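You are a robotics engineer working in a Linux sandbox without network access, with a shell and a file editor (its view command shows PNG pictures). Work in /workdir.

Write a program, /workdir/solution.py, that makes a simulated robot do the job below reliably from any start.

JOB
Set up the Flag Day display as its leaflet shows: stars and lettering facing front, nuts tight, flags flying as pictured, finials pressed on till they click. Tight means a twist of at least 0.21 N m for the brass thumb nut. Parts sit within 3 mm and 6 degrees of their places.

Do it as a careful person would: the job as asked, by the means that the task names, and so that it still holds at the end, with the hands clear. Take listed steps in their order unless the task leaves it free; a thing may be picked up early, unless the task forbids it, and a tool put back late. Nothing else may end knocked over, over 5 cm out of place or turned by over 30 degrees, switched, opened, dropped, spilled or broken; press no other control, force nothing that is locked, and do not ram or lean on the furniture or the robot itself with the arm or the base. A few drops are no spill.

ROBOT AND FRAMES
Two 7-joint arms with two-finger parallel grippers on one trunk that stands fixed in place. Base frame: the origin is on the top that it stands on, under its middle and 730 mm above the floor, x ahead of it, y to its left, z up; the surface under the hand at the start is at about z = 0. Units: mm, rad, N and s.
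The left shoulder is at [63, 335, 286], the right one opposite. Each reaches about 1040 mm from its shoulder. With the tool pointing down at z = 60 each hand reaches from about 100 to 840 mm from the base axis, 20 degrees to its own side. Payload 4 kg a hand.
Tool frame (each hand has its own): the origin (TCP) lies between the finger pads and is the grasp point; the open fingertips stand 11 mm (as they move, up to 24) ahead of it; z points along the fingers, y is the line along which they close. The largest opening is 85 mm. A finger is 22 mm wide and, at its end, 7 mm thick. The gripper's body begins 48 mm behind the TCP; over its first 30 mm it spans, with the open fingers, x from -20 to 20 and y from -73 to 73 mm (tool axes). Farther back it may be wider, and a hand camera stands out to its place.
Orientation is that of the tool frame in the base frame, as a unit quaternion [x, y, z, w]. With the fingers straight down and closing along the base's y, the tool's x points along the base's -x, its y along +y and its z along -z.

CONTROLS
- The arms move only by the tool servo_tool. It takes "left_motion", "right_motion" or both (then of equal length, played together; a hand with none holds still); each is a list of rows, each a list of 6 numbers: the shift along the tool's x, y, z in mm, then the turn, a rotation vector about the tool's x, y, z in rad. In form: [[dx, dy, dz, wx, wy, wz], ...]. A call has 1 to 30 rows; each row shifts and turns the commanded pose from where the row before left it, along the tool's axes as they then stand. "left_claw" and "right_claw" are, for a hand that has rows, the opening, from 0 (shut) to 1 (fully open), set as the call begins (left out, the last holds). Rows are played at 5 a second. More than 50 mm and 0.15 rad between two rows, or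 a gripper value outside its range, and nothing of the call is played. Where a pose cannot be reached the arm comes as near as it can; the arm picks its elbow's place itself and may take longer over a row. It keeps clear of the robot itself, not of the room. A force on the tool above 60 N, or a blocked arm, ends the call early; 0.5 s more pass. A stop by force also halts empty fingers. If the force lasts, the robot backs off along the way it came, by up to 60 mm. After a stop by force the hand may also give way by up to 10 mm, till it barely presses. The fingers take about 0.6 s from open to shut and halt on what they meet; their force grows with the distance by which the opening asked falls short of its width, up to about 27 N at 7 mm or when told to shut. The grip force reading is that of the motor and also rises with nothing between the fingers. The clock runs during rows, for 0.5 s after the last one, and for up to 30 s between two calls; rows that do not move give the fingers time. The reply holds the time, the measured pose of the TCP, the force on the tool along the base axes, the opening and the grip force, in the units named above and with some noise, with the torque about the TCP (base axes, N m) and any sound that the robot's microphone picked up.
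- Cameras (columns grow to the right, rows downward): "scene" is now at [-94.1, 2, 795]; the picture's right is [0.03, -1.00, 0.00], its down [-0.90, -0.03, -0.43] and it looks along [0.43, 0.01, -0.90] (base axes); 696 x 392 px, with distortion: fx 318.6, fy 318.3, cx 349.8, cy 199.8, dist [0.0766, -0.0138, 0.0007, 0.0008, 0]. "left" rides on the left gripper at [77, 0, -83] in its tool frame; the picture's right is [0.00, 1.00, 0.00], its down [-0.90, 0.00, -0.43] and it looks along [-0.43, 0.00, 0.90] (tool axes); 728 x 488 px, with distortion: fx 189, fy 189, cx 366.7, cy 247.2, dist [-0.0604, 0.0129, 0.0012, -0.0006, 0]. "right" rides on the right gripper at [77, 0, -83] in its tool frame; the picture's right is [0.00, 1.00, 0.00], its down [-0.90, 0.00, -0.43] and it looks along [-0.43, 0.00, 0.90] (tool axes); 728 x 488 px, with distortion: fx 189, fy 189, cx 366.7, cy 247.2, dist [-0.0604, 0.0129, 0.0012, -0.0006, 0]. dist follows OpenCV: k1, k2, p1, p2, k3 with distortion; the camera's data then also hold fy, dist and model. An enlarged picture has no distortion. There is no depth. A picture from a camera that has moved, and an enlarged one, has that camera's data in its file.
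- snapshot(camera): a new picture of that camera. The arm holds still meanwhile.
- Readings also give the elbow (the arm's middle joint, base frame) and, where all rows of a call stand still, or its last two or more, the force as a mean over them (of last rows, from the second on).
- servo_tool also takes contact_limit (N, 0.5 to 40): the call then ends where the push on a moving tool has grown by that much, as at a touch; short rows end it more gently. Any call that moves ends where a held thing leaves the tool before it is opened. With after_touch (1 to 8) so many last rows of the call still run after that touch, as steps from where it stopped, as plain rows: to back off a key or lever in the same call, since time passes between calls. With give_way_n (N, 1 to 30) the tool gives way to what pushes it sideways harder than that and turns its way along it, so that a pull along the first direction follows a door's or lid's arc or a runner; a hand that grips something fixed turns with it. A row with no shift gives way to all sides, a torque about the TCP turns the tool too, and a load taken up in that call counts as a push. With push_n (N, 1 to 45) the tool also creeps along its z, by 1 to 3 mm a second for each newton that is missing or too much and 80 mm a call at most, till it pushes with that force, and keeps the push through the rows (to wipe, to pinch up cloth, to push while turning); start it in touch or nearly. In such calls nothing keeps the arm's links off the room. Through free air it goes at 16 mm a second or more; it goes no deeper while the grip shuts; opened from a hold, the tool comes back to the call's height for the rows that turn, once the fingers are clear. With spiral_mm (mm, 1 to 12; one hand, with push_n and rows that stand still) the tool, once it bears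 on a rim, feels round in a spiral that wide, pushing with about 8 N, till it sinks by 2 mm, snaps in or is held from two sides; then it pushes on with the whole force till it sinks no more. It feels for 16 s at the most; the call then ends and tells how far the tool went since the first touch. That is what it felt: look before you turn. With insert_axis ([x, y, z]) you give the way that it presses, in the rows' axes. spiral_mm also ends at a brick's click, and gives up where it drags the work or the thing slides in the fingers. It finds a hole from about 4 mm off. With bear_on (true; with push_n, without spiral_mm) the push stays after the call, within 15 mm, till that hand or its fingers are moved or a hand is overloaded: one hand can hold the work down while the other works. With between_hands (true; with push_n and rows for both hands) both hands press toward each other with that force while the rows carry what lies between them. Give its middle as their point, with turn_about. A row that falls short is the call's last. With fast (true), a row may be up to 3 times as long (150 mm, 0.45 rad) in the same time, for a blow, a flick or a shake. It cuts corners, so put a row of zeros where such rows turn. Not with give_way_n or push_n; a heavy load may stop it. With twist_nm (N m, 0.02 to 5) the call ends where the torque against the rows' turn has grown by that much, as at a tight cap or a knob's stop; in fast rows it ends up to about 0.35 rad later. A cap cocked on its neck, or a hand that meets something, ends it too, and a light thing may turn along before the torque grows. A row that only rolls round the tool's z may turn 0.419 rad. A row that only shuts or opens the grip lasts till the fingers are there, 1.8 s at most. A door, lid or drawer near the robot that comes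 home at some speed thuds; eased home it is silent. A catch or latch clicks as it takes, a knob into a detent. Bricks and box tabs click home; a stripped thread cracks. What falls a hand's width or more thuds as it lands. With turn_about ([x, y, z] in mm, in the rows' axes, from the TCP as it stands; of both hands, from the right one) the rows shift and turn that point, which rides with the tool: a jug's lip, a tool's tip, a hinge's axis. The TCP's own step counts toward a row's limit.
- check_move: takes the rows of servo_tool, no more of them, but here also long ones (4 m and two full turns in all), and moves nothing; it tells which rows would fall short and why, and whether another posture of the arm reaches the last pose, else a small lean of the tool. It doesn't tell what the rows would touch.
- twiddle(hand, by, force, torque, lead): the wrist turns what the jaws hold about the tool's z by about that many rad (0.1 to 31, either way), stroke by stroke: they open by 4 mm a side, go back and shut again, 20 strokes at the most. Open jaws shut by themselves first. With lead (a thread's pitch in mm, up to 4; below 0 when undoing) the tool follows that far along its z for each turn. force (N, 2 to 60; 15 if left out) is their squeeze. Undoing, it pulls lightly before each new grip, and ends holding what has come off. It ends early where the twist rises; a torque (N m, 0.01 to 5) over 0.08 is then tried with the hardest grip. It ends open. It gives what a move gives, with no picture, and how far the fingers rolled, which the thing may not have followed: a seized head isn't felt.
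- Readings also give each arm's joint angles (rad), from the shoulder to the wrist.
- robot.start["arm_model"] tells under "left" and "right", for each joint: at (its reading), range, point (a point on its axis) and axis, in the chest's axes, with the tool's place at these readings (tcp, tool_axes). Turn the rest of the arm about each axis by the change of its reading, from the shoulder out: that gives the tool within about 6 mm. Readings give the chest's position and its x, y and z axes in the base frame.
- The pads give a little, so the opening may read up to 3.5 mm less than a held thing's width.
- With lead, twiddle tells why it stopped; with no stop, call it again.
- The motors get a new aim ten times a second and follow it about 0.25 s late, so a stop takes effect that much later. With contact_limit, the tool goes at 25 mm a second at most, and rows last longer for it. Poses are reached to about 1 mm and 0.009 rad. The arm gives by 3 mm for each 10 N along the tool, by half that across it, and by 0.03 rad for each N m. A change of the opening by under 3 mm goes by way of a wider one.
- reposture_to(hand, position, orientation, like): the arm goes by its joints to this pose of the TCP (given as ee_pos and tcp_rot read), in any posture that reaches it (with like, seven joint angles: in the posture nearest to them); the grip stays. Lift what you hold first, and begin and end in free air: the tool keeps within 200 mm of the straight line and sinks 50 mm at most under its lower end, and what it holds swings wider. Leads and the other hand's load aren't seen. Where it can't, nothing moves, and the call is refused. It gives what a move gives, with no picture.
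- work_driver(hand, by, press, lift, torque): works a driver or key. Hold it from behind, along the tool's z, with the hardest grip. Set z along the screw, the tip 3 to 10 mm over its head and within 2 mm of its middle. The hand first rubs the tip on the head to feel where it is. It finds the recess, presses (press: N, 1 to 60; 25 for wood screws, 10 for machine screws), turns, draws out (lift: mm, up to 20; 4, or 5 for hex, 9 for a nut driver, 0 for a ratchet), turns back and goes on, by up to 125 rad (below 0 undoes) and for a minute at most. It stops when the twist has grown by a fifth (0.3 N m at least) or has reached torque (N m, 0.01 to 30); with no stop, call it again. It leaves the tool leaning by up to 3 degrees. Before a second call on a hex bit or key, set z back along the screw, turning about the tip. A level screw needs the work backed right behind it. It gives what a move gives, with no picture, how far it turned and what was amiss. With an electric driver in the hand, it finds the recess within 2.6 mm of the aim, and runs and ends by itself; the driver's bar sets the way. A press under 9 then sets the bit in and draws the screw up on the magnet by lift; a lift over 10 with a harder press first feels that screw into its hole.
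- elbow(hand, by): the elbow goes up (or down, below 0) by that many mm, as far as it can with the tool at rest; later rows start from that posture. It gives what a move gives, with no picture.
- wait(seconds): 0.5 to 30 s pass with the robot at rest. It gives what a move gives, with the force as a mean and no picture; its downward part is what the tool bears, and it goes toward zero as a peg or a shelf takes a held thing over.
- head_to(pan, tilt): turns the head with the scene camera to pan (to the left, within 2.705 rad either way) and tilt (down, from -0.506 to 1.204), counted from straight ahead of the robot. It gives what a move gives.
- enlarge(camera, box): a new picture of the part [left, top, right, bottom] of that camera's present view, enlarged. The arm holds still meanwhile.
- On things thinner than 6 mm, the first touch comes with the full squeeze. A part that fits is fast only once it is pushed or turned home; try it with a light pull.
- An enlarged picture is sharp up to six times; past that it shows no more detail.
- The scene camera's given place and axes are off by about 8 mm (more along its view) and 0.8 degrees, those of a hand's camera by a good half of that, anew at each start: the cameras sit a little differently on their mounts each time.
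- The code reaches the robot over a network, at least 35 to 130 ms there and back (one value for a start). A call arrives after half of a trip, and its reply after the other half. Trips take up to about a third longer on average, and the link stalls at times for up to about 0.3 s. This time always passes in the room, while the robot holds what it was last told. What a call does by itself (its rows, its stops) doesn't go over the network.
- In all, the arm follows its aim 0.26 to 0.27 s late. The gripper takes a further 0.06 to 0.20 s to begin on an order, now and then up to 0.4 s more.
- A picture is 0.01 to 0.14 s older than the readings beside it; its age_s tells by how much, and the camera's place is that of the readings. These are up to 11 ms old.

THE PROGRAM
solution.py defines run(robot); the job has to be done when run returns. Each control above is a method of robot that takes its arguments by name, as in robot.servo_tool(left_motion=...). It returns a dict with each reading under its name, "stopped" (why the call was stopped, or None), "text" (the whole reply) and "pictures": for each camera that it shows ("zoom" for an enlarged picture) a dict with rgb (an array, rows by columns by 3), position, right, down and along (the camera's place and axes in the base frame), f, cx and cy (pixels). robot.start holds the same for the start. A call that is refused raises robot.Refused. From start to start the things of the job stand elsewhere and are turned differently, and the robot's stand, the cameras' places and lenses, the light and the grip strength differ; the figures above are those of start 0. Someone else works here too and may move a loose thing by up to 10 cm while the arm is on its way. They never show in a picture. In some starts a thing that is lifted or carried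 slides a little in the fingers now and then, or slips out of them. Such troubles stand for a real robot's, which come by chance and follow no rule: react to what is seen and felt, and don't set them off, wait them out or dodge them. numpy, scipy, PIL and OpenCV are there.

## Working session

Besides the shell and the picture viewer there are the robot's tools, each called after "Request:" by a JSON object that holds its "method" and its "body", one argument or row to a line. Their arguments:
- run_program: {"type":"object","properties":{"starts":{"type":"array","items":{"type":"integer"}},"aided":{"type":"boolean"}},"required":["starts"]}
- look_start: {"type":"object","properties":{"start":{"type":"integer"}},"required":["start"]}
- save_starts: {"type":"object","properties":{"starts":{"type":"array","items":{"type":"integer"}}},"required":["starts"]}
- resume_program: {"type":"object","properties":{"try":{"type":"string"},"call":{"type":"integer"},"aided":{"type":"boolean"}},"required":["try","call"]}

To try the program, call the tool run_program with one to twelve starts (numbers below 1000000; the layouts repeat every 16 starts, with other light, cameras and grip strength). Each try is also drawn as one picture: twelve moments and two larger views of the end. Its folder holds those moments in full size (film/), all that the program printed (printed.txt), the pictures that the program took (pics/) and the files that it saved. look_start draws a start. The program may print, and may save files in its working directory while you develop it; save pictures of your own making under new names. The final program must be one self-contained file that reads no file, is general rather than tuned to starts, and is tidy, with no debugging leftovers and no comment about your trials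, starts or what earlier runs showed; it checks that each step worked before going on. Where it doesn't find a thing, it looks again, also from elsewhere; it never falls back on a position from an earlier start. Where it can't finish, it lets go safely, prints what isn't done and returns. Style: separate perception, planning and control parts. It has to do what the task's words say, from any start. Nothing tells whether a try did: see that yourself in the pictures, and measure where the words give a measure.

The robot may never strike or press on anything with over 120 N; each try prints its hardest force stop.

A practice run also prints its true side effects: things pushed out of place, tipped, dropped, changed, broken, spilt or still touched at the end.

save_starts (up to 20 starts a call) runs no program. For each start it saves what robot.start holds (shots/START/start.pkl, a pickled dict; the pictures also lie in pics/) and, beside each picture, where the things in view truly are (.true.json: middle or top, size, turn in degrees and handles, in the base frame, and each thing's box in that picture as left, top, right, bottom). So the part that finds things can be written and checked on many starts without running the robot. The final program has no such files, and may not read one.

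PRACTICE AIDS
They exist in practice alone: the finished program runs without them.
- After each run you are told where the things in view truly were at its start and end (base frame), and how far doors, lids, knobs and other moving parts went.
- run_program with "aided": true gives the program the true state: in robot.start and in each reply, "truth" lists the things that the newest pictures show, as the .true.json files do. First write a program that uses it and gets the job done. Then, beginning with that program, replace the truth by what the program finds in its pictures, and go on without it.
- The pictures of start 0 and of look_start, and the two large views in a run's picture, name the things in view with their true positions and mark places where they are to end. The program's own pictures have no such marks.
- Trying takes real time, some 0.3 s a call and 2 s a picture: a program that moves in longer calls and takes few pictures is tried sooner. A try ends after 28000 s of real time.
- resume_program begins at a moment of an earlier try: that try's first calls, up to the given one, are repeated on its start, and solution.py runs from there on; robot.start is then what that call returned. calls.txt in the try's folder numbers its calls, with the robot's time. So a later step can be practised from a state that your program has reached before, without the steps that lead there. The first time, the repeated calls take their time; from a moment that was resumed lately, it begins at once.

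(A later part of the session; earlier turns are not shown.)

View /tmp/a.png

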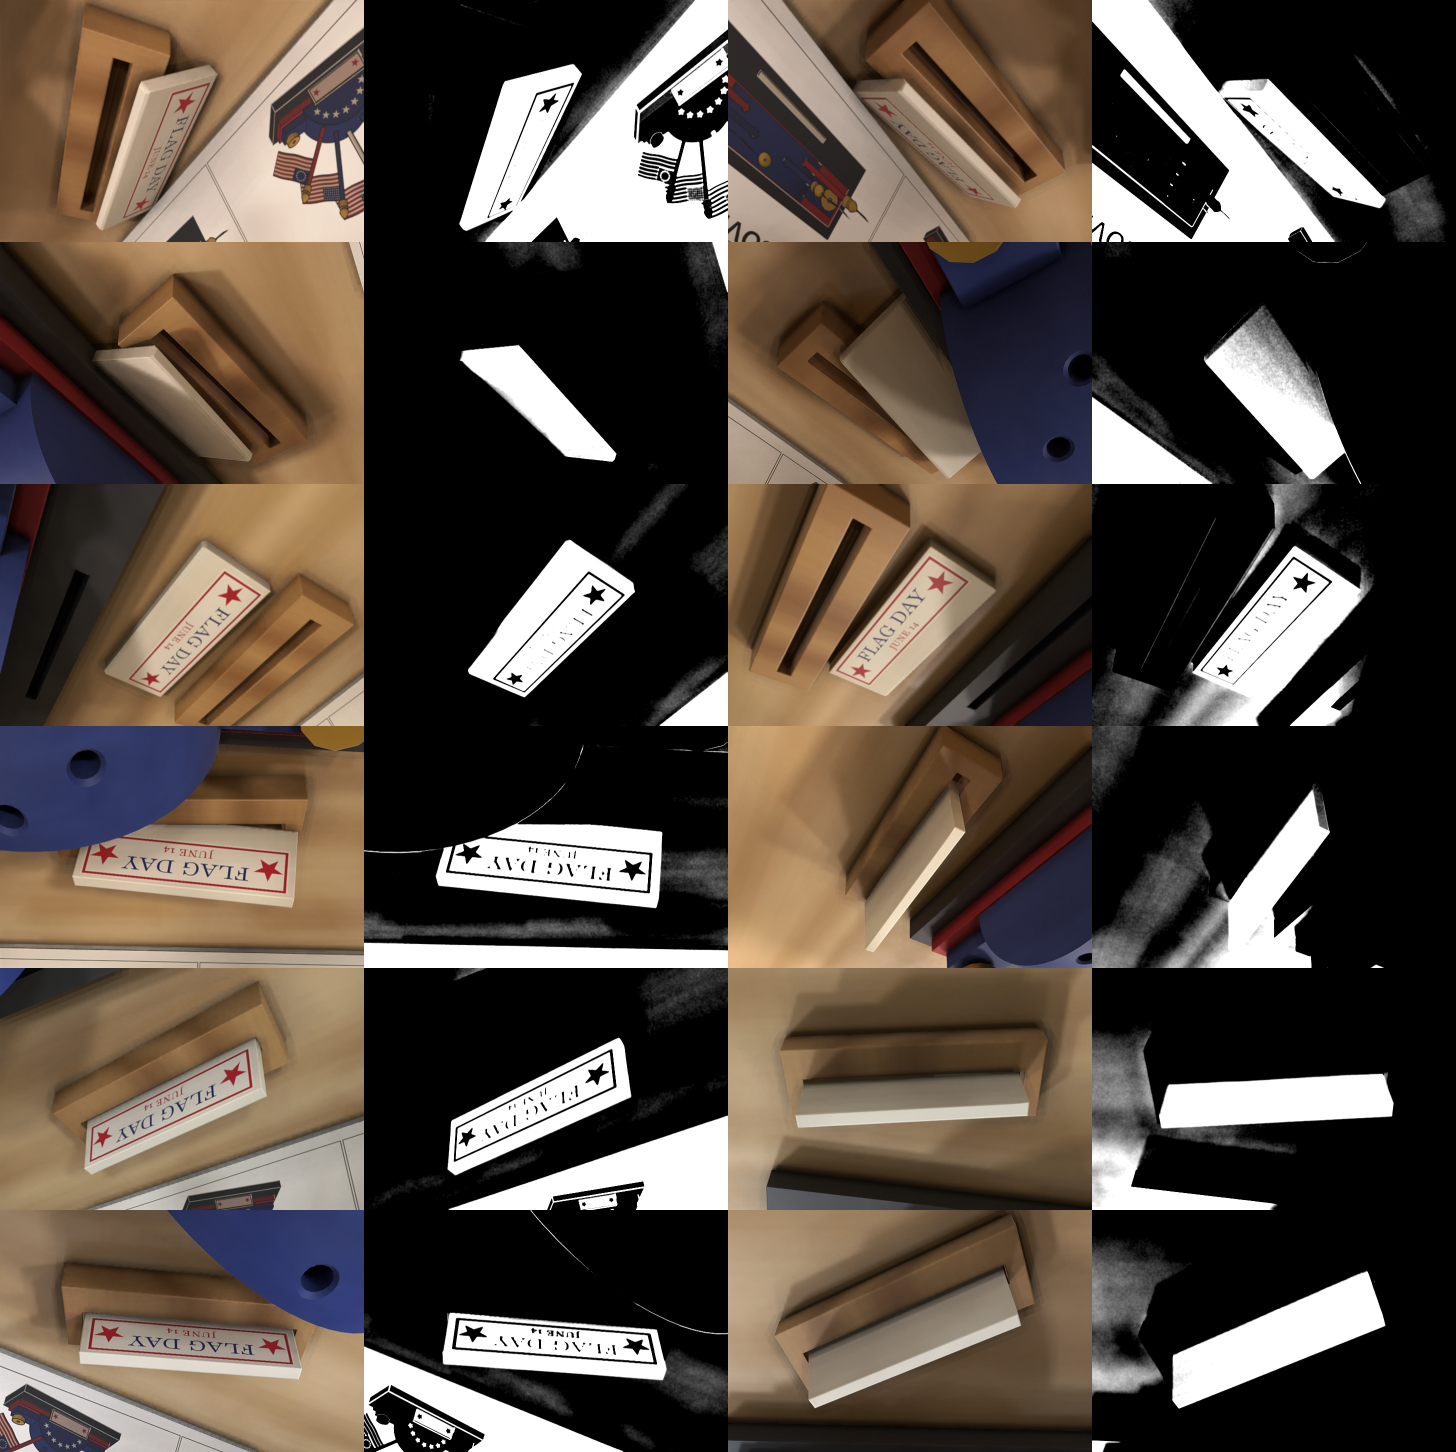

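```bash
cd /workdir; cat /tmp/a.txt | cut -c1-200 | tail -40; wc -l src/*.py; ls dev | tr '\n' ' '; cat dev/build.sh; cat dev/tail.py
```

```text
0 p:0.4 a:0.1 ln:0.1 rn:0.1 p:1.1/30 [180]wf:0.1 [-90]rbf:0.7 [90]lbf:0.2 [-90]rrf:0.9 [116]lrf:0.7/33v flrf:0.4/30 frrf:0.2 flbf:0.0 frbf:0.1 fwf:0.1 32s
1 p:0.4 a:0.1 ln:0.2 rn:0.1 p:1.1/30 [180]wf:0.1 [90]rbf:0.6/21 [180]lbf:0.1v [-60]rrf:0.6 [118]lrf:0.5/21 flrf:0.4/30 frrf:0.1 flbf:0.1 frbf:0.1 fwf:0.1 32s
2 p:0.4 a:0.1 ln:0.1 rn:0.2 p:1.0/30 [180]wf:0.1 [90]rbf:0.8 [180]lbf:0.1v [30]rrf:1.1 [118]lrf:0.5/21 flrf:0.4/30 frrf:0.4 flbf:0.0 frbf:0.1 fwf:0.1 31s
3 p:0.6 a:0.1 ln:0.1 rn:0.1 p:1.1/30 [180]wf:0.0 [-90]rbf:0.5 [180]lbf:0.2 [32]rrf@L:1.1/21 [90]lrf@L:0.8 flrf@L:0.6 frbf@L:1.1 frrf:1.0/30v flbf:0.5 fwf:0.1 27s
4 p:0.4 a:0.0 ln:0.1 rn:0.1 p:1.1/30 [180]wf:0.1 [-90]rbf:0.6 [180]lbf:0.1 [118]lrf:0.4/21 [-90]rrf@L:0.7 frrf@L:0.0 flbf@L:0.1 frbf@L:0.0 fwf@L:0.1 flrf:0.5 30s
5 p:0.4 a:0.1 ln:0.1 rn:0.1 p:1.1/30 [180]wf:0.1 [90]rbf:0.8 [180]lbf:0.2 [-90]rrf:1.0 [118]lrf:0.6/21v flrf:0.6/30 frrf:0.3 flbf:0.1 frbf:0.0 fwf:0.1 33s
   372 src/a_models.py
   637 src/b_perception.py
   586 src/c_planning.py
   225 src/d_control.py
   772 src/e_job.py
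  2592 total
__pycache__ build.sh cal0.npy cal8.npy cal8b.npy cases.py ck.py dry.py e1.py ed.py ev.sh exset.py fit0.py kin0.py lib0.py log.sh m8.pkl mont.py off.py shapefit.py staffset.py sum.sh t0.py t1.py t10.py t11.py t12.py t13.py t14.py t15.py t16.py t17.py t18.py t19.py t2.py t20.py t21.py t22.py t23.py t24.py t25.py t26.py t27.py t28.py t29.py t3.py t30.py t31.py t32.py t33.py t34.py t35.py t36.py t37.py t38.py t39.py t4.py t40.py t41.py t42.py t43.py t44.py t45.py t46.py t47.py t48.py t49.py t5.py t50.py t51.py t6.py t60.py t61.py t7.py t8.py t9.py tail.py x1.py x2.py x3.py x4.py #!/bin/bash
# build.sh [state.pkl [experiment.py]]
cd /workdir; cat src/[a-e]_*.py dev/tail.py > solution.py
[ -n "$1" ] && echo "RESUME = '/workdir/runs/$1'" >> solution.py
[ -n "$2" ] && cat dev/$2 >> solution.py
python3 -m py_compile solution.py && echo built


# ---------------- development only ----------------
import os as _os, pickle as _pickle, time as _time, traceback as _tb, sys as _sys
_LOG = open('log.txt', 'w', buffering=1); _N = [0, 0]; _T0 = _time.time()
def _f(a):
    if isinstance(a, Fit): return 'fit[sup %.2f/%.2f n %d v %s mr %s sd %s]' % (a.support, a.weakest, a.count, np.round(a.values[:3], 2), np.round(a.values[3:6] * 1e3, 1), np.round(a.spread[:3], 2))
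    if isinstance(a, np.ndarray) and a.shape == (4, 4): return '<%.2f %.2f %.2f | %.2f %.2f %.2f>' % (*a[:3, 3], *(Rotation.from_matrix(a[:3, :3]).as_euler('xyz') / DEG))
    if isinstance(a, np.ndarray): return str(np.round(a, 2).tolist())
    if isinstance(a, (float, np.floating)): return '%.2f' % a
    return str(a)
def trace(*a, show=None):
    tag = ''
    if show:
        v, shape, pose = show; im = v.rgb.copy()
        pts, n, h = visible_edges(shape, inverse(v.pose) @ pose, v)
        for u, hh in zip(v.project(carry(pose, pts)), h): cv2.circle(im, (int(u[0] * 16), int(u[1] * 16)), 12, (255, 255, 0) if hh else (0, 255, 0), -1, cv2.LINE_AA, 4)
        _N[1] += 1; tag = ' @o%03d' % _N[1]; cv2.imwrite('o%03d.jpg' % _N[1], im[:, :, ::-1], [1, 90])
    _LOG.write('* ' + ' '.join(_f(x) for x in a) + tag + '\n')
def true_state(job, step):
    t = job.link.readings.get('truth'); key = step.shape.name.split()[0]
    if t:
        for x in (t['things'] if isinstance(t, dict) else t):
            if key in x['name'] and ('flag' in x['name']) == ('flag' in step.shape.name or key == 'plaque') and np.linalg.norm(np.array(x['centre']) - step.goal()[:3, 3]) < 140: _LOG.write('  truth %s\n' % {k: v for k, v in x.items() if k != 'box'})
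_SHAPES = {s.name: s for s in [FOOT, PLINTH, ARCH, NUT, FINIAL, LEAFLET, PLAQUE, *FLAGS.values()]}
_SHAPES['in holder'] = PLAQUE_IN_HOLDER; _JOB = []
_init = Job.__init__
def _init2(self, robot): _init(self, robot); _JOB[:] = [self]
Job.__init__ = _init2
def _name(s): return s and next(k for k, v in _SHAPES.items() if v is s)
def _state(job):
    P = job.place; steps = [job.foot] + [s for st in job.stages for s in st]; T = P.room.things()
    ix = lambda t: T.index(t) if t in T else None
    return dict(things=[(t.shape.name, t.pose, t.certainty, _name(t.outline)) for t in T], steps={s.name: ix(s.thing) for s in steps},
                room={k: [ix(t) for t in getattr(P.room, k)] for k in ('leaflets', 'loose', 'mounted')},
                stands={'rack' if b is RACK else 'holder': p for b, p in P.room.stands.items()}, searches=P.searches, limit=P.room.right_limit, hand=P.hand.side, wood=P.head.camera.wood,
                hands={s: (h.stated_mount, h.mount, h.calibrated, h.camera.wood, h.load and h.load.name, h.in_hand, h.aim) for s, h in P.hands.items()},
                readings={k: v for k, v in P.link.readings.items() if k != 'pictures'}, start=P.link.robot.first, last=job.last_spot,
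                source=job.handling and job.handling.source and job.handling.source.pose)
def checkpoint(place, step=None, **extra):
    _pickle.dump((_state(_JOB[0]), step and step.name, extra), open('state_%d.pkl' % _N[0], 'wb')); _LOG.write('# checkpoint %d\n' % _N[0])
def _restore(robot, path):
    S, stepname, extra = _pickle.load(open(path, 'rb')); now = robot.start; robot.start = robot.first = S['start']
    job = Job(robot); P = job.place; P.link.readings.update(S['readings']); P.link.readings.update({k: v for k, v in now.items() if k != 'pictures'})
    T = [Thing(_SHAPES[t[0]], t[1], t[2], _SHAPES.get(t[3]) if len(t) > 3 else None) for t in S['things']]; P.room.foot = T[0]
    for k, v in S['room'].items(): setattr(P.room, k, [T[i] for i in v])
    steps = {s.name: s for s in [job.foot] + [s for st in job.stages for s in st]}
    for n, i in S['steps'].items(): steps[n].thing = None if i is None else T[i]
    if isinstance(S['stands'], dict): P.room.stands = {RACK if k == 'rack' else HOLDER: p for k, p in S['stands'].items()}; P.searches = S['searches']
    else: P.room.stands = {k: p @ inverse(k.pose) for p, h in S['stands'][2:] for k in (RACK, HOLDER) if np.allclose(h, k.half)}
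    P.room.right_limit = S['limit']; P.hand = P.hands[S['hand']]; P.head.camera.wood = S['wood']; job.last_spot = S.get('last')
    for s, (sm, m, c, w, l, ih, aim) in S['hands'].items():
        h = P.hands[s]; h.aim = aim; h.stated_mount, h.mount, h.calibrated, h.camera.wood, h.load, h.in_hand = sm, m, c, w, l and _SHAPES[l], ih
    if stepname:
        H = job.handling = Handling(P, steps[stepname]); H.like = extra.get('like'); H.way_out = H.goal()[:3, 2]
        if S.get('source') is not None: H.source = Thing(H.shape, S['source'])
    return job
def _short(l):
    for a, b in (('np.float64', ''), (" hand): the force on the tool changed by as much as was asked; the commanded pose now lies on the row's line, as far along as the tool got", ') TOUCH'), ('stopped=stopped in ', ''), ("'camera': ", ''), ("'contact_limit'", 'lim'), ("'right_claw'", 'claw'), ("'left_claw'", 'claw'), (', ', ' '), ('[0.0 0.0 0.0]', '0')): l = l.replace(a, b)
    return l
class _Spy:
    def __init__(s, r): s.r, s.start, s.first, s.Refused = r, r.start, r.start, r.Refused
    def __getattr__(s, name):
        def call(**k):
            side = k.get('hand') or ('left' if 'left_motion' in k else 'right'); rows = k.get(side + '_motion')
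            a = {x: (round(y, 2) if isinstance(y, float) else y) for x, y in k.items() if 'motion' not in x and x not in ('position', 'orientation', 'like', 'hand')}
            try: r = getattr(s.r, name)(**k)
            except s.Refused as e: _LOG.write('REFUSED %s %s %s\n' % (name, k, e)); raise
            _N[0] += 1; line = '%d %s %s' % (_N[0], name[:5], a or '')
            if rows: line += ' %dr%s' % (len(rows), _f(np.sum(rows, axis=0)[:3]))
            if side + '_ee_pos' in r and name not in ('head_to',):
                line += ' %s t%.0f p%s F%s w%s g%.0f' % (side[0], r['clock'], r[side + '_ee_pos'], r[side + '_force'], r[side + '_gripper_width'], r[side + '_grasp_force'])
                if 'like' in k: line += ' dq%.2f' % np.abs(np.array(k['like']) - r[side + '_joint angles']).max()
                known = tuple(x + ':' for x in r)
                line += ' ' + ' | '.join(l for l in r['text'].split('\n') if l.strip() and not l.startswith(known))
                line += ''.join(' %s=%s' % (x, r[x]) for x in r if r[x] is not None and 'joints allow' not in x and not x.startswith('stopped in') and x not in ('text', 'pictures', 'clock', 'truth') and not x.startswith(('left_', 'right_', 'chest', 'head ')))
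            _LOG.write(_short(line) + '\n'); return r
        return call
_look = Hand.look
def _keep(self, *a, **k):
    v = _look(self, *a, **k)
    _pickle.dump(dict(png=cv2.imencode('.png', v.rgb)[1], pose=v.pose, f=v.f, centre=v.centre, wood=v.wood, tool=v.tool, opening=self.opening, in_hand=self.in_hand,
                      screens=[(type(b).__name__, b.pose, b.half) for b in v.screens]), open('v%d.pkl' % _N[0], 'wb')); return v
Hand.look = _keep
_fetch = Handling.fetch; DROP = {}
def _fetch_and_drop(self, plan):
    _fetch(self, plan)
    if 'truth' in self.place.link.robot.first and self.step.name in DROP:
        up, tip = DROP.pop(self.step.name); h = self.hand; trace('TEST DROP', up, tip)
        h.glide(shift(z=up) @ h.aim @ turn(tip * Y)); h.play([STILL] * 2, self.step.width + 6); h.squeeze()
    if 'truth' in self.place.link.robot.first and self.step.name in SHIFT:
        dx, dy, a = SHIFT.pop(self.step.name); trace('TEST SHIFT', self.room.foot.pose); self.room.move_foot(shift(dx, dy) @ self.room.foot.pose @ turn(a * Z))
SHIFT = {}; DROPS = {}
Handling.fetch = _fetch_and_drop
_run = run
def run(robot):
    spy = _Spy(robot)
    t = robot.start.get('truth')
    for x in ((t['things'] if isinstance(t, dict) else t) if t else []):
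        for k, v in DROPS.items():
            if 'foot' in x['name'] and np.linalg.norm(np.array(x['centre'][:2]) - k) < 4: DROP.update(v)
    try:
        if RESUME:
            _N[0] = int(RESUME.split('_')[-1][:-4]); experiment(_restore(spy, RESUME))
        else: _run(spy)
    except Exception: _LOG.write(_tb.format_exc()); print(_tb.format_exc()[-600:])
    _LOG.write('END real %.0f s\n' % (_time.time() - _T0))
def experiment(job):
    if job.handling: H = job.handling; H.measure_grip(); H.insert(); H.let_go(); H.inspect(); job.handling = None
    job.do_all()
RESUME = None
```

```bash
cd /workdir; cat src/a_models.py
```

```text
"""Sets up the Flag Day display in the order of its leaflet.

Parts of this file: geometry, models of the kit, perception, planning, control, the job.
Lengths are in mm and angles in rad; a pose is a 4 x 4 matrix, in the base frame unless said otherwise.
"""
from contextlib import suppress
from dataclasses import dataclass, field, replace
from functools import cached_property
from itertools import product

import cv2
import numpy as np
from scipy.optimize import linear_sum_assignment
from scipy.spatial.transform import Rotation

# ======================================================================================
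# Geometry
# ======================================================================================

X, Y, Z = np.eye(3)
DEG = np.pi / 180
LEVEL = np.eye(4)


def frame(position=(0, 0, 0), rotation=np.eye(3)):
    pose = np.eye(4)
    pose[:3, :3], pose[:3, 3] = rotation, position
    return pose


def shift(x=0.0, y=0.0, z=0.0):
    return frame((x, y, z))


def turn(vector):
    return frame(rotation=cv2.Rodrigues(np.asarray(vector, float))[0])


def nudge(twist):
    """The pose for three shifts and a rotation vector."""
    return shift(*twist[:3]) @ turn(twist[3:6])


def inverse(pose):
    return frame(-pose[:3, :3].T @ pose[:3, 3], pose[:3, :3].T)


def carry(pose, points):
    return np.asarray(points, float) @ pose[:3, :3].T + pose[:3, 3]


def carry_each(poses, points):
    """The points as each of the poses carries them: an array of poses by points by 3."""
    return points @ poses[:, :3, :3].transpose(0, 2, 1) + poses[:, None, :3, 3]


def rotation_vector(pose):
    return Rotation.from_matrix(pose[:3, :3]).as_rotvec()


def angle_between(a, b):
    return np.linalg.norm(rotation_vector(inverse(a) @ b))


def distance(a, b):
    return np.linalg.norm(a[:3, 3] - b[:3, 3])


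def blend(a, b, share):
    """The pose at that share of the straight way from a to b."""
    rotation = (a @ turn(share * rotation_vector(inverse(a) @ b)))[:3, :3]
    return frame(a[:3, 3] + share * (b[:3, 3] - a[:3, 3]), rotation)


def from_axes(position, axes):
    left, _, right = np.linalg.svd(np.transpose(axes))
    return frame(position, left @ right)


def on_table(x, y, yaw=0.0):
    return shift(x, y) @ turn(yaw * Z)


def heading(pose):
    return np.arctan2(pose[1, 0], pose[0, 0])


def upright(pose):
    return pose[2, 2] > 0.65


def unit(vector):
    return vector / (np.linalg.norm(vector, axis=-1, keepdims=True) + 1e-12)


@dataclass(eq=False)
class Box:
    pose: np.ndarray
    half: np.ndarray

    @staticmethod
    def spanning(xs, ys, zs):
        ends = np.array([xs, ys, zs], float)
        return Box(frame(ends.mean(axis=1)), np.abs(ends[:, 1] - ends[:, 0]) / 2)

    @staticmethod
    def along(start, end, radius):
        """The box around a link."""
        axis = unit(end - start)
        side = unit(np.cross(axis, (0.01, 1.0, 0.0)))
        pose = from_axes((start + end) / 2, (side, np.cross(axis, side), axis))
        return Box(pose, radius + Z * np.linalg.norm(end - start) / 2)

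    def moved(self, pose):
        return type(self)(pose @ self.pose, self.half)

    def corners(self):
        return carry(self.pose, np.array(list(product((-1, 1), repeat=3))) * self.half)

    def gaps(self, points):
        """How far the points lie outside the box; below zero inside it."""
        return signed_length(np.abs(carry(inverse(self.pose), points)) - self.half)

    def crossing(self, eye, points):
        """At which shares of the way from the eye to each point the ray enters and leaves the box."""
        back = inverse(self.pose)
        start = carry(back, eye)
        ray = carry(back, points) - start + 1e-9
        a, b = (-self.half - start) / ray, (self.half - start) / ray
        return np.minimum(a, b).max(axis=1), np.minimum(np.maximum(a, b).min(axis=1), 0.995)

    def hides(self, eye, points):
        enter, leave = self.crossing(eye, points)
        return (0 < enter) & (enter < leave)


class Drum(Box):
    """The cylinder about y that fits into the box."""

    def gaps(self, points):
        local = carry(inverse(self.pose), points)
        beyond = np.stack([np.hypot(local[..., 0], local[..., 2]), np.abs(local[..., 1])], axis=-1) - self.half[:2]
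        return signed_length(beyond)

    def hides(self, eye, points):
        shares = np.linspace(*self.crossing(eye, points), 12, axis=1)
        inside = self.gaps(eye + shares[..., None] * (points - eye)[:, None]) < 0
        return super().hides(eye, points) & inside.any(axis=1)


def signed_length(beyond):
    return np.linalg.norm(np.maximum(beyond, 0), axis=-1) + np.minimum(beyond.max(axis=-1), 0)


def ring(radius, z=0.0, count=36):
    angle = np.linspace(0, 2 * np.pi, count, endpoint=False)
    return np.c_[radius * np.cos(angle), radius * np.sin(angle), np.full(count, z)]


def oblong(dx, dy):
    return np.array([(-dx, -dy, 0), (dx, -dy, 0), (dx, dy, 0), (-dx, dy, 0)], float)


def lathe(*profile, count=36):
    """The points of a convex body of revolution, from (z, radius) pairs."""
    return np.vstack([ring(radius, z, count) for z, radius in profile])


def block(xs, ys, zs):
    return Box.spanning(xs, ys, zs).corners()


def balls(radius, xs, ys, zs):
    return np.array([(*centre, radius) for centre in product(xs, ys, zs)], float)


# ======================================================================================
# Models of the kit, the room and the hand
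# A part's origin is the middle of its underside; x runs to the display's right, y to its back.
# ======================================================================================

FOOT_TOP, PLINTH_HEIGHT, EAR_HEIGHT, DOME_RADIUS = 17.8, 12.0, 14.0, 64.0
STUD_X, STUD_Y, STUD_TOP, STUD_HOLE = 98.0, 12.0, 54.0, 3.65
SLOT_Y, SLOT_HALF, SLOT_DEPTH = -40.0, (50.6, 3.3), 12.0
PLAQUE_HALF, PLAQUE_HEIGHT, HOLDER_FLOOR, HOLDER_TOP = 50.0, 42.0, 5.0, 16.0
NUT_HEIGHT, THREAD_LENGTH, THREAD_PITCH, TIGHT = 14.0, 7.3, 1.0, 0.21
FINIAL_HEIGHT, FINIAL_SOCKET = 34.0, 10.0
STAFF_RADIUS, SOCKET_RADIUS, SOCKET_DEPTH, RACK_FLOOR, RACK_TOP = 4.0, 4.2, 30.0, 10.0, 36.0
STAFF_LENGTH = {"white": 180.0, "blue": 165.0, "red": 150.0}
BANNER_LENGTH, BANNER_HEIGHT, BANNER_DROP = 74.0, 48.0, 16.0
SAG = 2 * DEG       # a flag leans this much towards its banner, in the rack and in its socket
RACK_PITCH, RACK_ORDER = 56.0, ("white", "blue", "blue", "red", "red")
LEAFLET_HALF, LEAFLET_SLANT, LEAFLET_LEAN = 210.0, 297.0, 25 * DEG

# The arch's sockets in the leaflet's order: staff colour, lean to the right, y. Banners fly to the side they lean to.
SOCKETS = [("white", 0.0, 15.0), ("blue", 22 * DEG, 0.0), ("blue", -22 * DEG, 0.0),
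           ("red", 44 * DEG, -15.0), ("red", -44 * DEG, -15.0)]


def socket_mouth(lean, y):
    """A socket's mouth in the arch's frame, with z out of the socket and x the way its banner flies."""
    return shift(y=y) @ turn(lean * Y) @ shift(z=DOME_RADIUS) @ turn((np.pi if lean < 0 else 0.0) * Z)


def sagged(pose, pivot):
    """A flag's pose once it has leant over about that height of its staff."""
    return pose @ shift(z=pivot) @ turn(SAG * Y) @ shift(z=-pivot)


def finial_seat(colour):
    """Where a finial sits, in the frame of the flag of that colour."""
    return shift(z=STAFF_LENGTH[colour] - FINIAL_SOCKET)


def rack_slot(number):
    """Where a flag stands in the rack, whose origin is under the first flag and whose x is the way the banners fly."""
    return sagged(shift(0, -number * RACK_PITCH, RACK_FLOOR), 100)


@dataclass(eq=False)
class Shape:
    """What a kind of thing looks like and how much room it takes, in its own frame."""
    name: str
    colour: str
    pieces: list                                    # convex point sets that make up its outline
    boxes: list                                     # its bulk as an obstacle
    balls: np.ndarray = None                        # its bulk when carried
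    holes: list = field(default_factory=list)       # rims of dark holes, anticlockwise seen from outside
    creases: list = field(default_factory=list)     # rims of faces that show within the outline, likewise
    falls: list = field(default_factory=list)       # how else it can lie on the table; the nearest to standing first
    period: float = 2 * np.pi                       # the turn about z after which its outline repeats

    @cached_property
    def points(self):
        return np.vstack(self.pieces)

    @cached_property
    def middle(self):
        return (self.points.min(axis=0) + self.points.max(axis=0)) / 2

    @cached_property
    def reach(self):
        return np.linalg.norm(self.points - self.middle, axis=1).max()

    @property
    def height(self):
        return self.points[:, 2].max()


def foot_shape():
    slot, top = oblong(*SLOT_HALF) + (0, SLOT_Y, FOOT_TOP), oblong(125, 55) + (0, 0, FOOT_TOP)
    studs = [Box.spanning((x - 3, x + 3), (STUD_Y - 3, STUD_Y + 3), (FOOT_TOP, STUD_TOP)) for x in (-STUD_X, STUD_X)]
    body = Box.spanning((-125, 125), (-55, 55), (0, FOOT_TOP))
    return Shape("foot", "iron", [body.corners()], [body] + studs, holes=[slot], creases=[top], period=np.pi)


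def stud_holes(z):
    return [ring(STUD_HOLE, z) + (x, 0, 0) for x in (-STUD_X, STUD_X)]


def plinth_shape():
    body = Box.spanning((-116, 116), (-29, 29), (0, PLINTH_HEIGHT))
    return Shape("plinth", "red", [body.corners()], [body], balls(7, np.linspace(-110, 110, 15), (-23, 0, 23), [7]),
                 stud_holes(PLINTH_HEIGHT), period=np.pi)


def arch_shape():
    angle = np.linspace(0, np.pi, 41)
    dome = np.array([(DOME_RADIUS * np.cos(a), y, DOME_RADIUS * np.sin(a)) for a in angle for y in (-27, 27)])
    ears = Box.spanning((-112, 112), (-18, 18), (0, EAR_HEIGHT))
    drum = Drum(np.eye(4), np.array([DOME_RADIUS, 27, DOME_RADIUS]))
    sockets = [carry(socket_mouth(lean, y), ring(SOCKET_RADIUS, -1.8)) for _, lean, y in SOCKETS]
    bulk = np.vstack([balls(8, np.linspace(-105, 105, 15), (-11, 11), [8]), balls(14, (-48, -16, 16, 48), (-14, 14), [15]),
                      balls(24, (-20, 20), [0], [38])])
    return Shape("arch", "blue", [dome, ears.corners()], [ears, drum], bulk, stud_holes(EAR_HEIGHT) + sockets,
                 period=np.pi)


def nut_shape():
    wheel = carry(turn(15 * DEG * Z), lathe((3.3, 14), (NUT_HEIGHT - 0.3, 14), (NUT_HEIGHT, 13.7), count=12))
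    falls = [shift(z=13.7) @ turn(90 * DEG * Y), shift(z=NUT_HEIGHT) @ turn(np.pi * Y)]
    return Shape("nut", "gold", [wheel, lathe((0, 8), (3.3, 8), count=24)], [Box.spanning((-12, 12), (-12, 12), (0, NUT_HEIGHT))],
                 balls(7, (-6, 6), (-6, 6), [7]), falls=falls, period=30 * DEG)


def plaque_shape(hidden=0.0):
    """The plaque, or what shows of it above that height. Its corners are a little rounded."""
    body = Box.spanning((-PLAQUE_HALF, PLAQUE_HALF), (-3, 3), (hidden, PLAQUE_HEIGHT))
    outline = np.vstack([block((-PLAQUE_HALF + x, PLAQUE_HALF - x), (-3, 3), (hidden + z, PLAQUE_HEIGHT)) for x, z in ((0, 1), (1, 0))])
    on_end = [shift(z=PLAQUE_HALF) @ turn(sense * 90 * DEG * Y) for sense in (1, -1)]
    flat = [shift(z=3) @ turn(sense * 90 * DEG * X) for sense in (1, -1)]
    return Shape("plaque", "white", [outline], [body], balls(4, np.linspace(-46, 46, 9), [0], (4, 21, 38)),
                 creases=[oblong(PLAQUE_HALF, 3) + PLAQUE_HEIGHT * Z], falls=on_end + flat, period=np.pi)


def flag_shape(colour):
    top, r = STAFF_LENGTH[colour], STAFF_RADIUS
    staff = lathe((0, 2.45), (0.4, 3.2), (1.5, r), (top - 1.5, r), (top - 0.4, 3.2), (top, 2.45))
    low, high = top - BANNER_DROP - BANNER_HEIGHT, top - BANNER_DROP
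    boxes = [Box.spanning((-r, r), (-r, r), (0, top)), Box.spanning((r, r + BANNER_LENGTH), (-1, 1), (low, high))]
    bulk = np.vstack([balls(r, [0], [0], np.linspace(r, top - r, 16)),
                      balls(4, np.linspace(12, BANNER_LENGTH, 6), [0], np.linspace(low + 4, high - 4, 4))])
    return Shape(colour + " flag", colour, [staff], boxes, bulk, creases=[ring(2.45, top)])


def finial_shape():
    pieces = [lathe((0, 7.5), (13.5, 7.5), (15, 5.5)),
              lathe((16, 5.5), (18, 7.3), (20, 8.0), (23, 7.4), (27, 5.4), (31, 3.1), (FINIAL_HEIGHT, 1.0))]
    return Shape("finial", "gold", pieces, [Box.spanning((-7, 7), (-7, 7), (0, FINIAL_HEIGHT))],
                 balls(7, [0], [0], (7, 17, 27)), falls=[shift(z=7.5) @ turn(88.6 * DEG * Y)], period=0.0)


def leaflet_shape():
    sheet = Box.spanning((-LEAFLET_HALF, LEAFLET_HALF), (0, 3), (0, LEAFLET_SLANT)).moved(turn(-LEAFLET_LEAN * X))
    prop = Box.spanning((-LEAFLET_HALF, LEAFLET_HALF), (70, 190), (0, 150))
    return Shape("leaflet", "white", [sheet.corners()], [sheet, prop])


FOOT, PLINTH, ARCH, NUT, FINIAL, LEAFLET = (make() for make in (foot_shape, plinth_shape, arch_shape, nut_shape,
                                                                finial_shape, leaflet_shape))
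PLAQUE, PLAQUE_IN_HOLDER = plaque_shape(), plaque_shape(HOLDER_TOP - HOLDER_FLOOR)
FLAGS = {colour: flag_shape(colour) for colour in STAFF_LENGTH}

KIT = {PLINTH: 1, ARCH: 1, NUT: 2, PLAQUE: 1, FINIAL: 5} | {shape: RACK_ORDER.count(colour) for colour, shape in FLAGS.items()}


def standing(shape):
    """What shows of a part as the kit is laid out, and its pose over the table."""
    return (PLAQUE_IN_HOLDER, shift(z=HOLDER_FLOOR)) if shape is PLAQUE else (shape, LEVEL)


def ways_to_lie(shape):
    return [standing(shape)] + [(shape, rest) for rest in shape.falls]


RACK = Box.spanning((-27, 21), (-4 * RACK_PITCH - 33, 33), (0, RACK_TOP))
HOLDER = Box.spanning((-62, 62), (-18, 18), (0, HOLDER_TOP + 3))

TOOL_DOWN = turn(np.pi * Y)
FULL_OPENING, WRIST_BACK, CAMERA_AT = 85.0, 309.0, (77.0, 0.0, -83.0)
TRUNK = [Box.spanning((-50, 50), (-50, 50), (0, 45)), Box.spanning((-110, 92), (-27, 27), (60, 112)),
         Box.spanning((-18, 18), (-18, 18), (0, 720)).moved(shift(-8, 0, 110) @ turn(-16 * DEG * Y)),
         Box.spanning((-220, -50), (-70, 70), (740, 900))]


def fingertip(opening):
    """How far the fingertips stand ahead of the TCP."""
    return np.interp(opening, (0, 15, 29, 45, 59, 72, 85), (24.3, 24.4, 23.7, 21.8, 19.0, 15.5, 11.0))


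def hand_balls(opening):
    """The bulk of the gripper with its cameras, in the tool frame."""
    tip, y = fingertip(opening), opening / 2

    def pair(radius, xs, side, zs):
        return balls(radius, xs, (-side, side), zs)

    return np.vstack([pair(3.5, (-7.5, 0, 7.5), y + 3.5, [tip - 3.5]), pair(6, (-5, 5), y + 6, (tip - 11, tip - 21, tip - 31)),
                      pair(9, (-4, 4), y + 19, [tip - 48]), pair(9, (-9, 9), y + 4, [tip - 50]),
                      pair(13, [0], 31 + 0.65 * y, [tip - 65]), pair(14, [0], 45 + y / 3, [-68]), pair(21, [0], 14, [-69]),
                      pair(17, [-42], 10, (-93, -114)), pair(25, [81], 8, [-101]), pair(27, [55], 26, [-160]),
                      balls(41, [0], [0], (-108, -140))])


def hand_boxes(opening):
    """What the hand hides from its own camera, in the tool frame."""
    tip, y = fingertip(opening), opening / 2
    boxes = [Box.spanning((-21, 21), (-45, 45), (-85, -48))]
    for side in (-1, 1):
        boxes.append(Box.spanning((-12, 12), (side * (y + 0.3), side * (y + 13)), (tip - 40, tip + 0.7)))
        boxes.append(Box.spanning((-19, 19), (side * (y + 0.3), side * (y + 40)), (-80, tip - 33)))
    return boxes
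```

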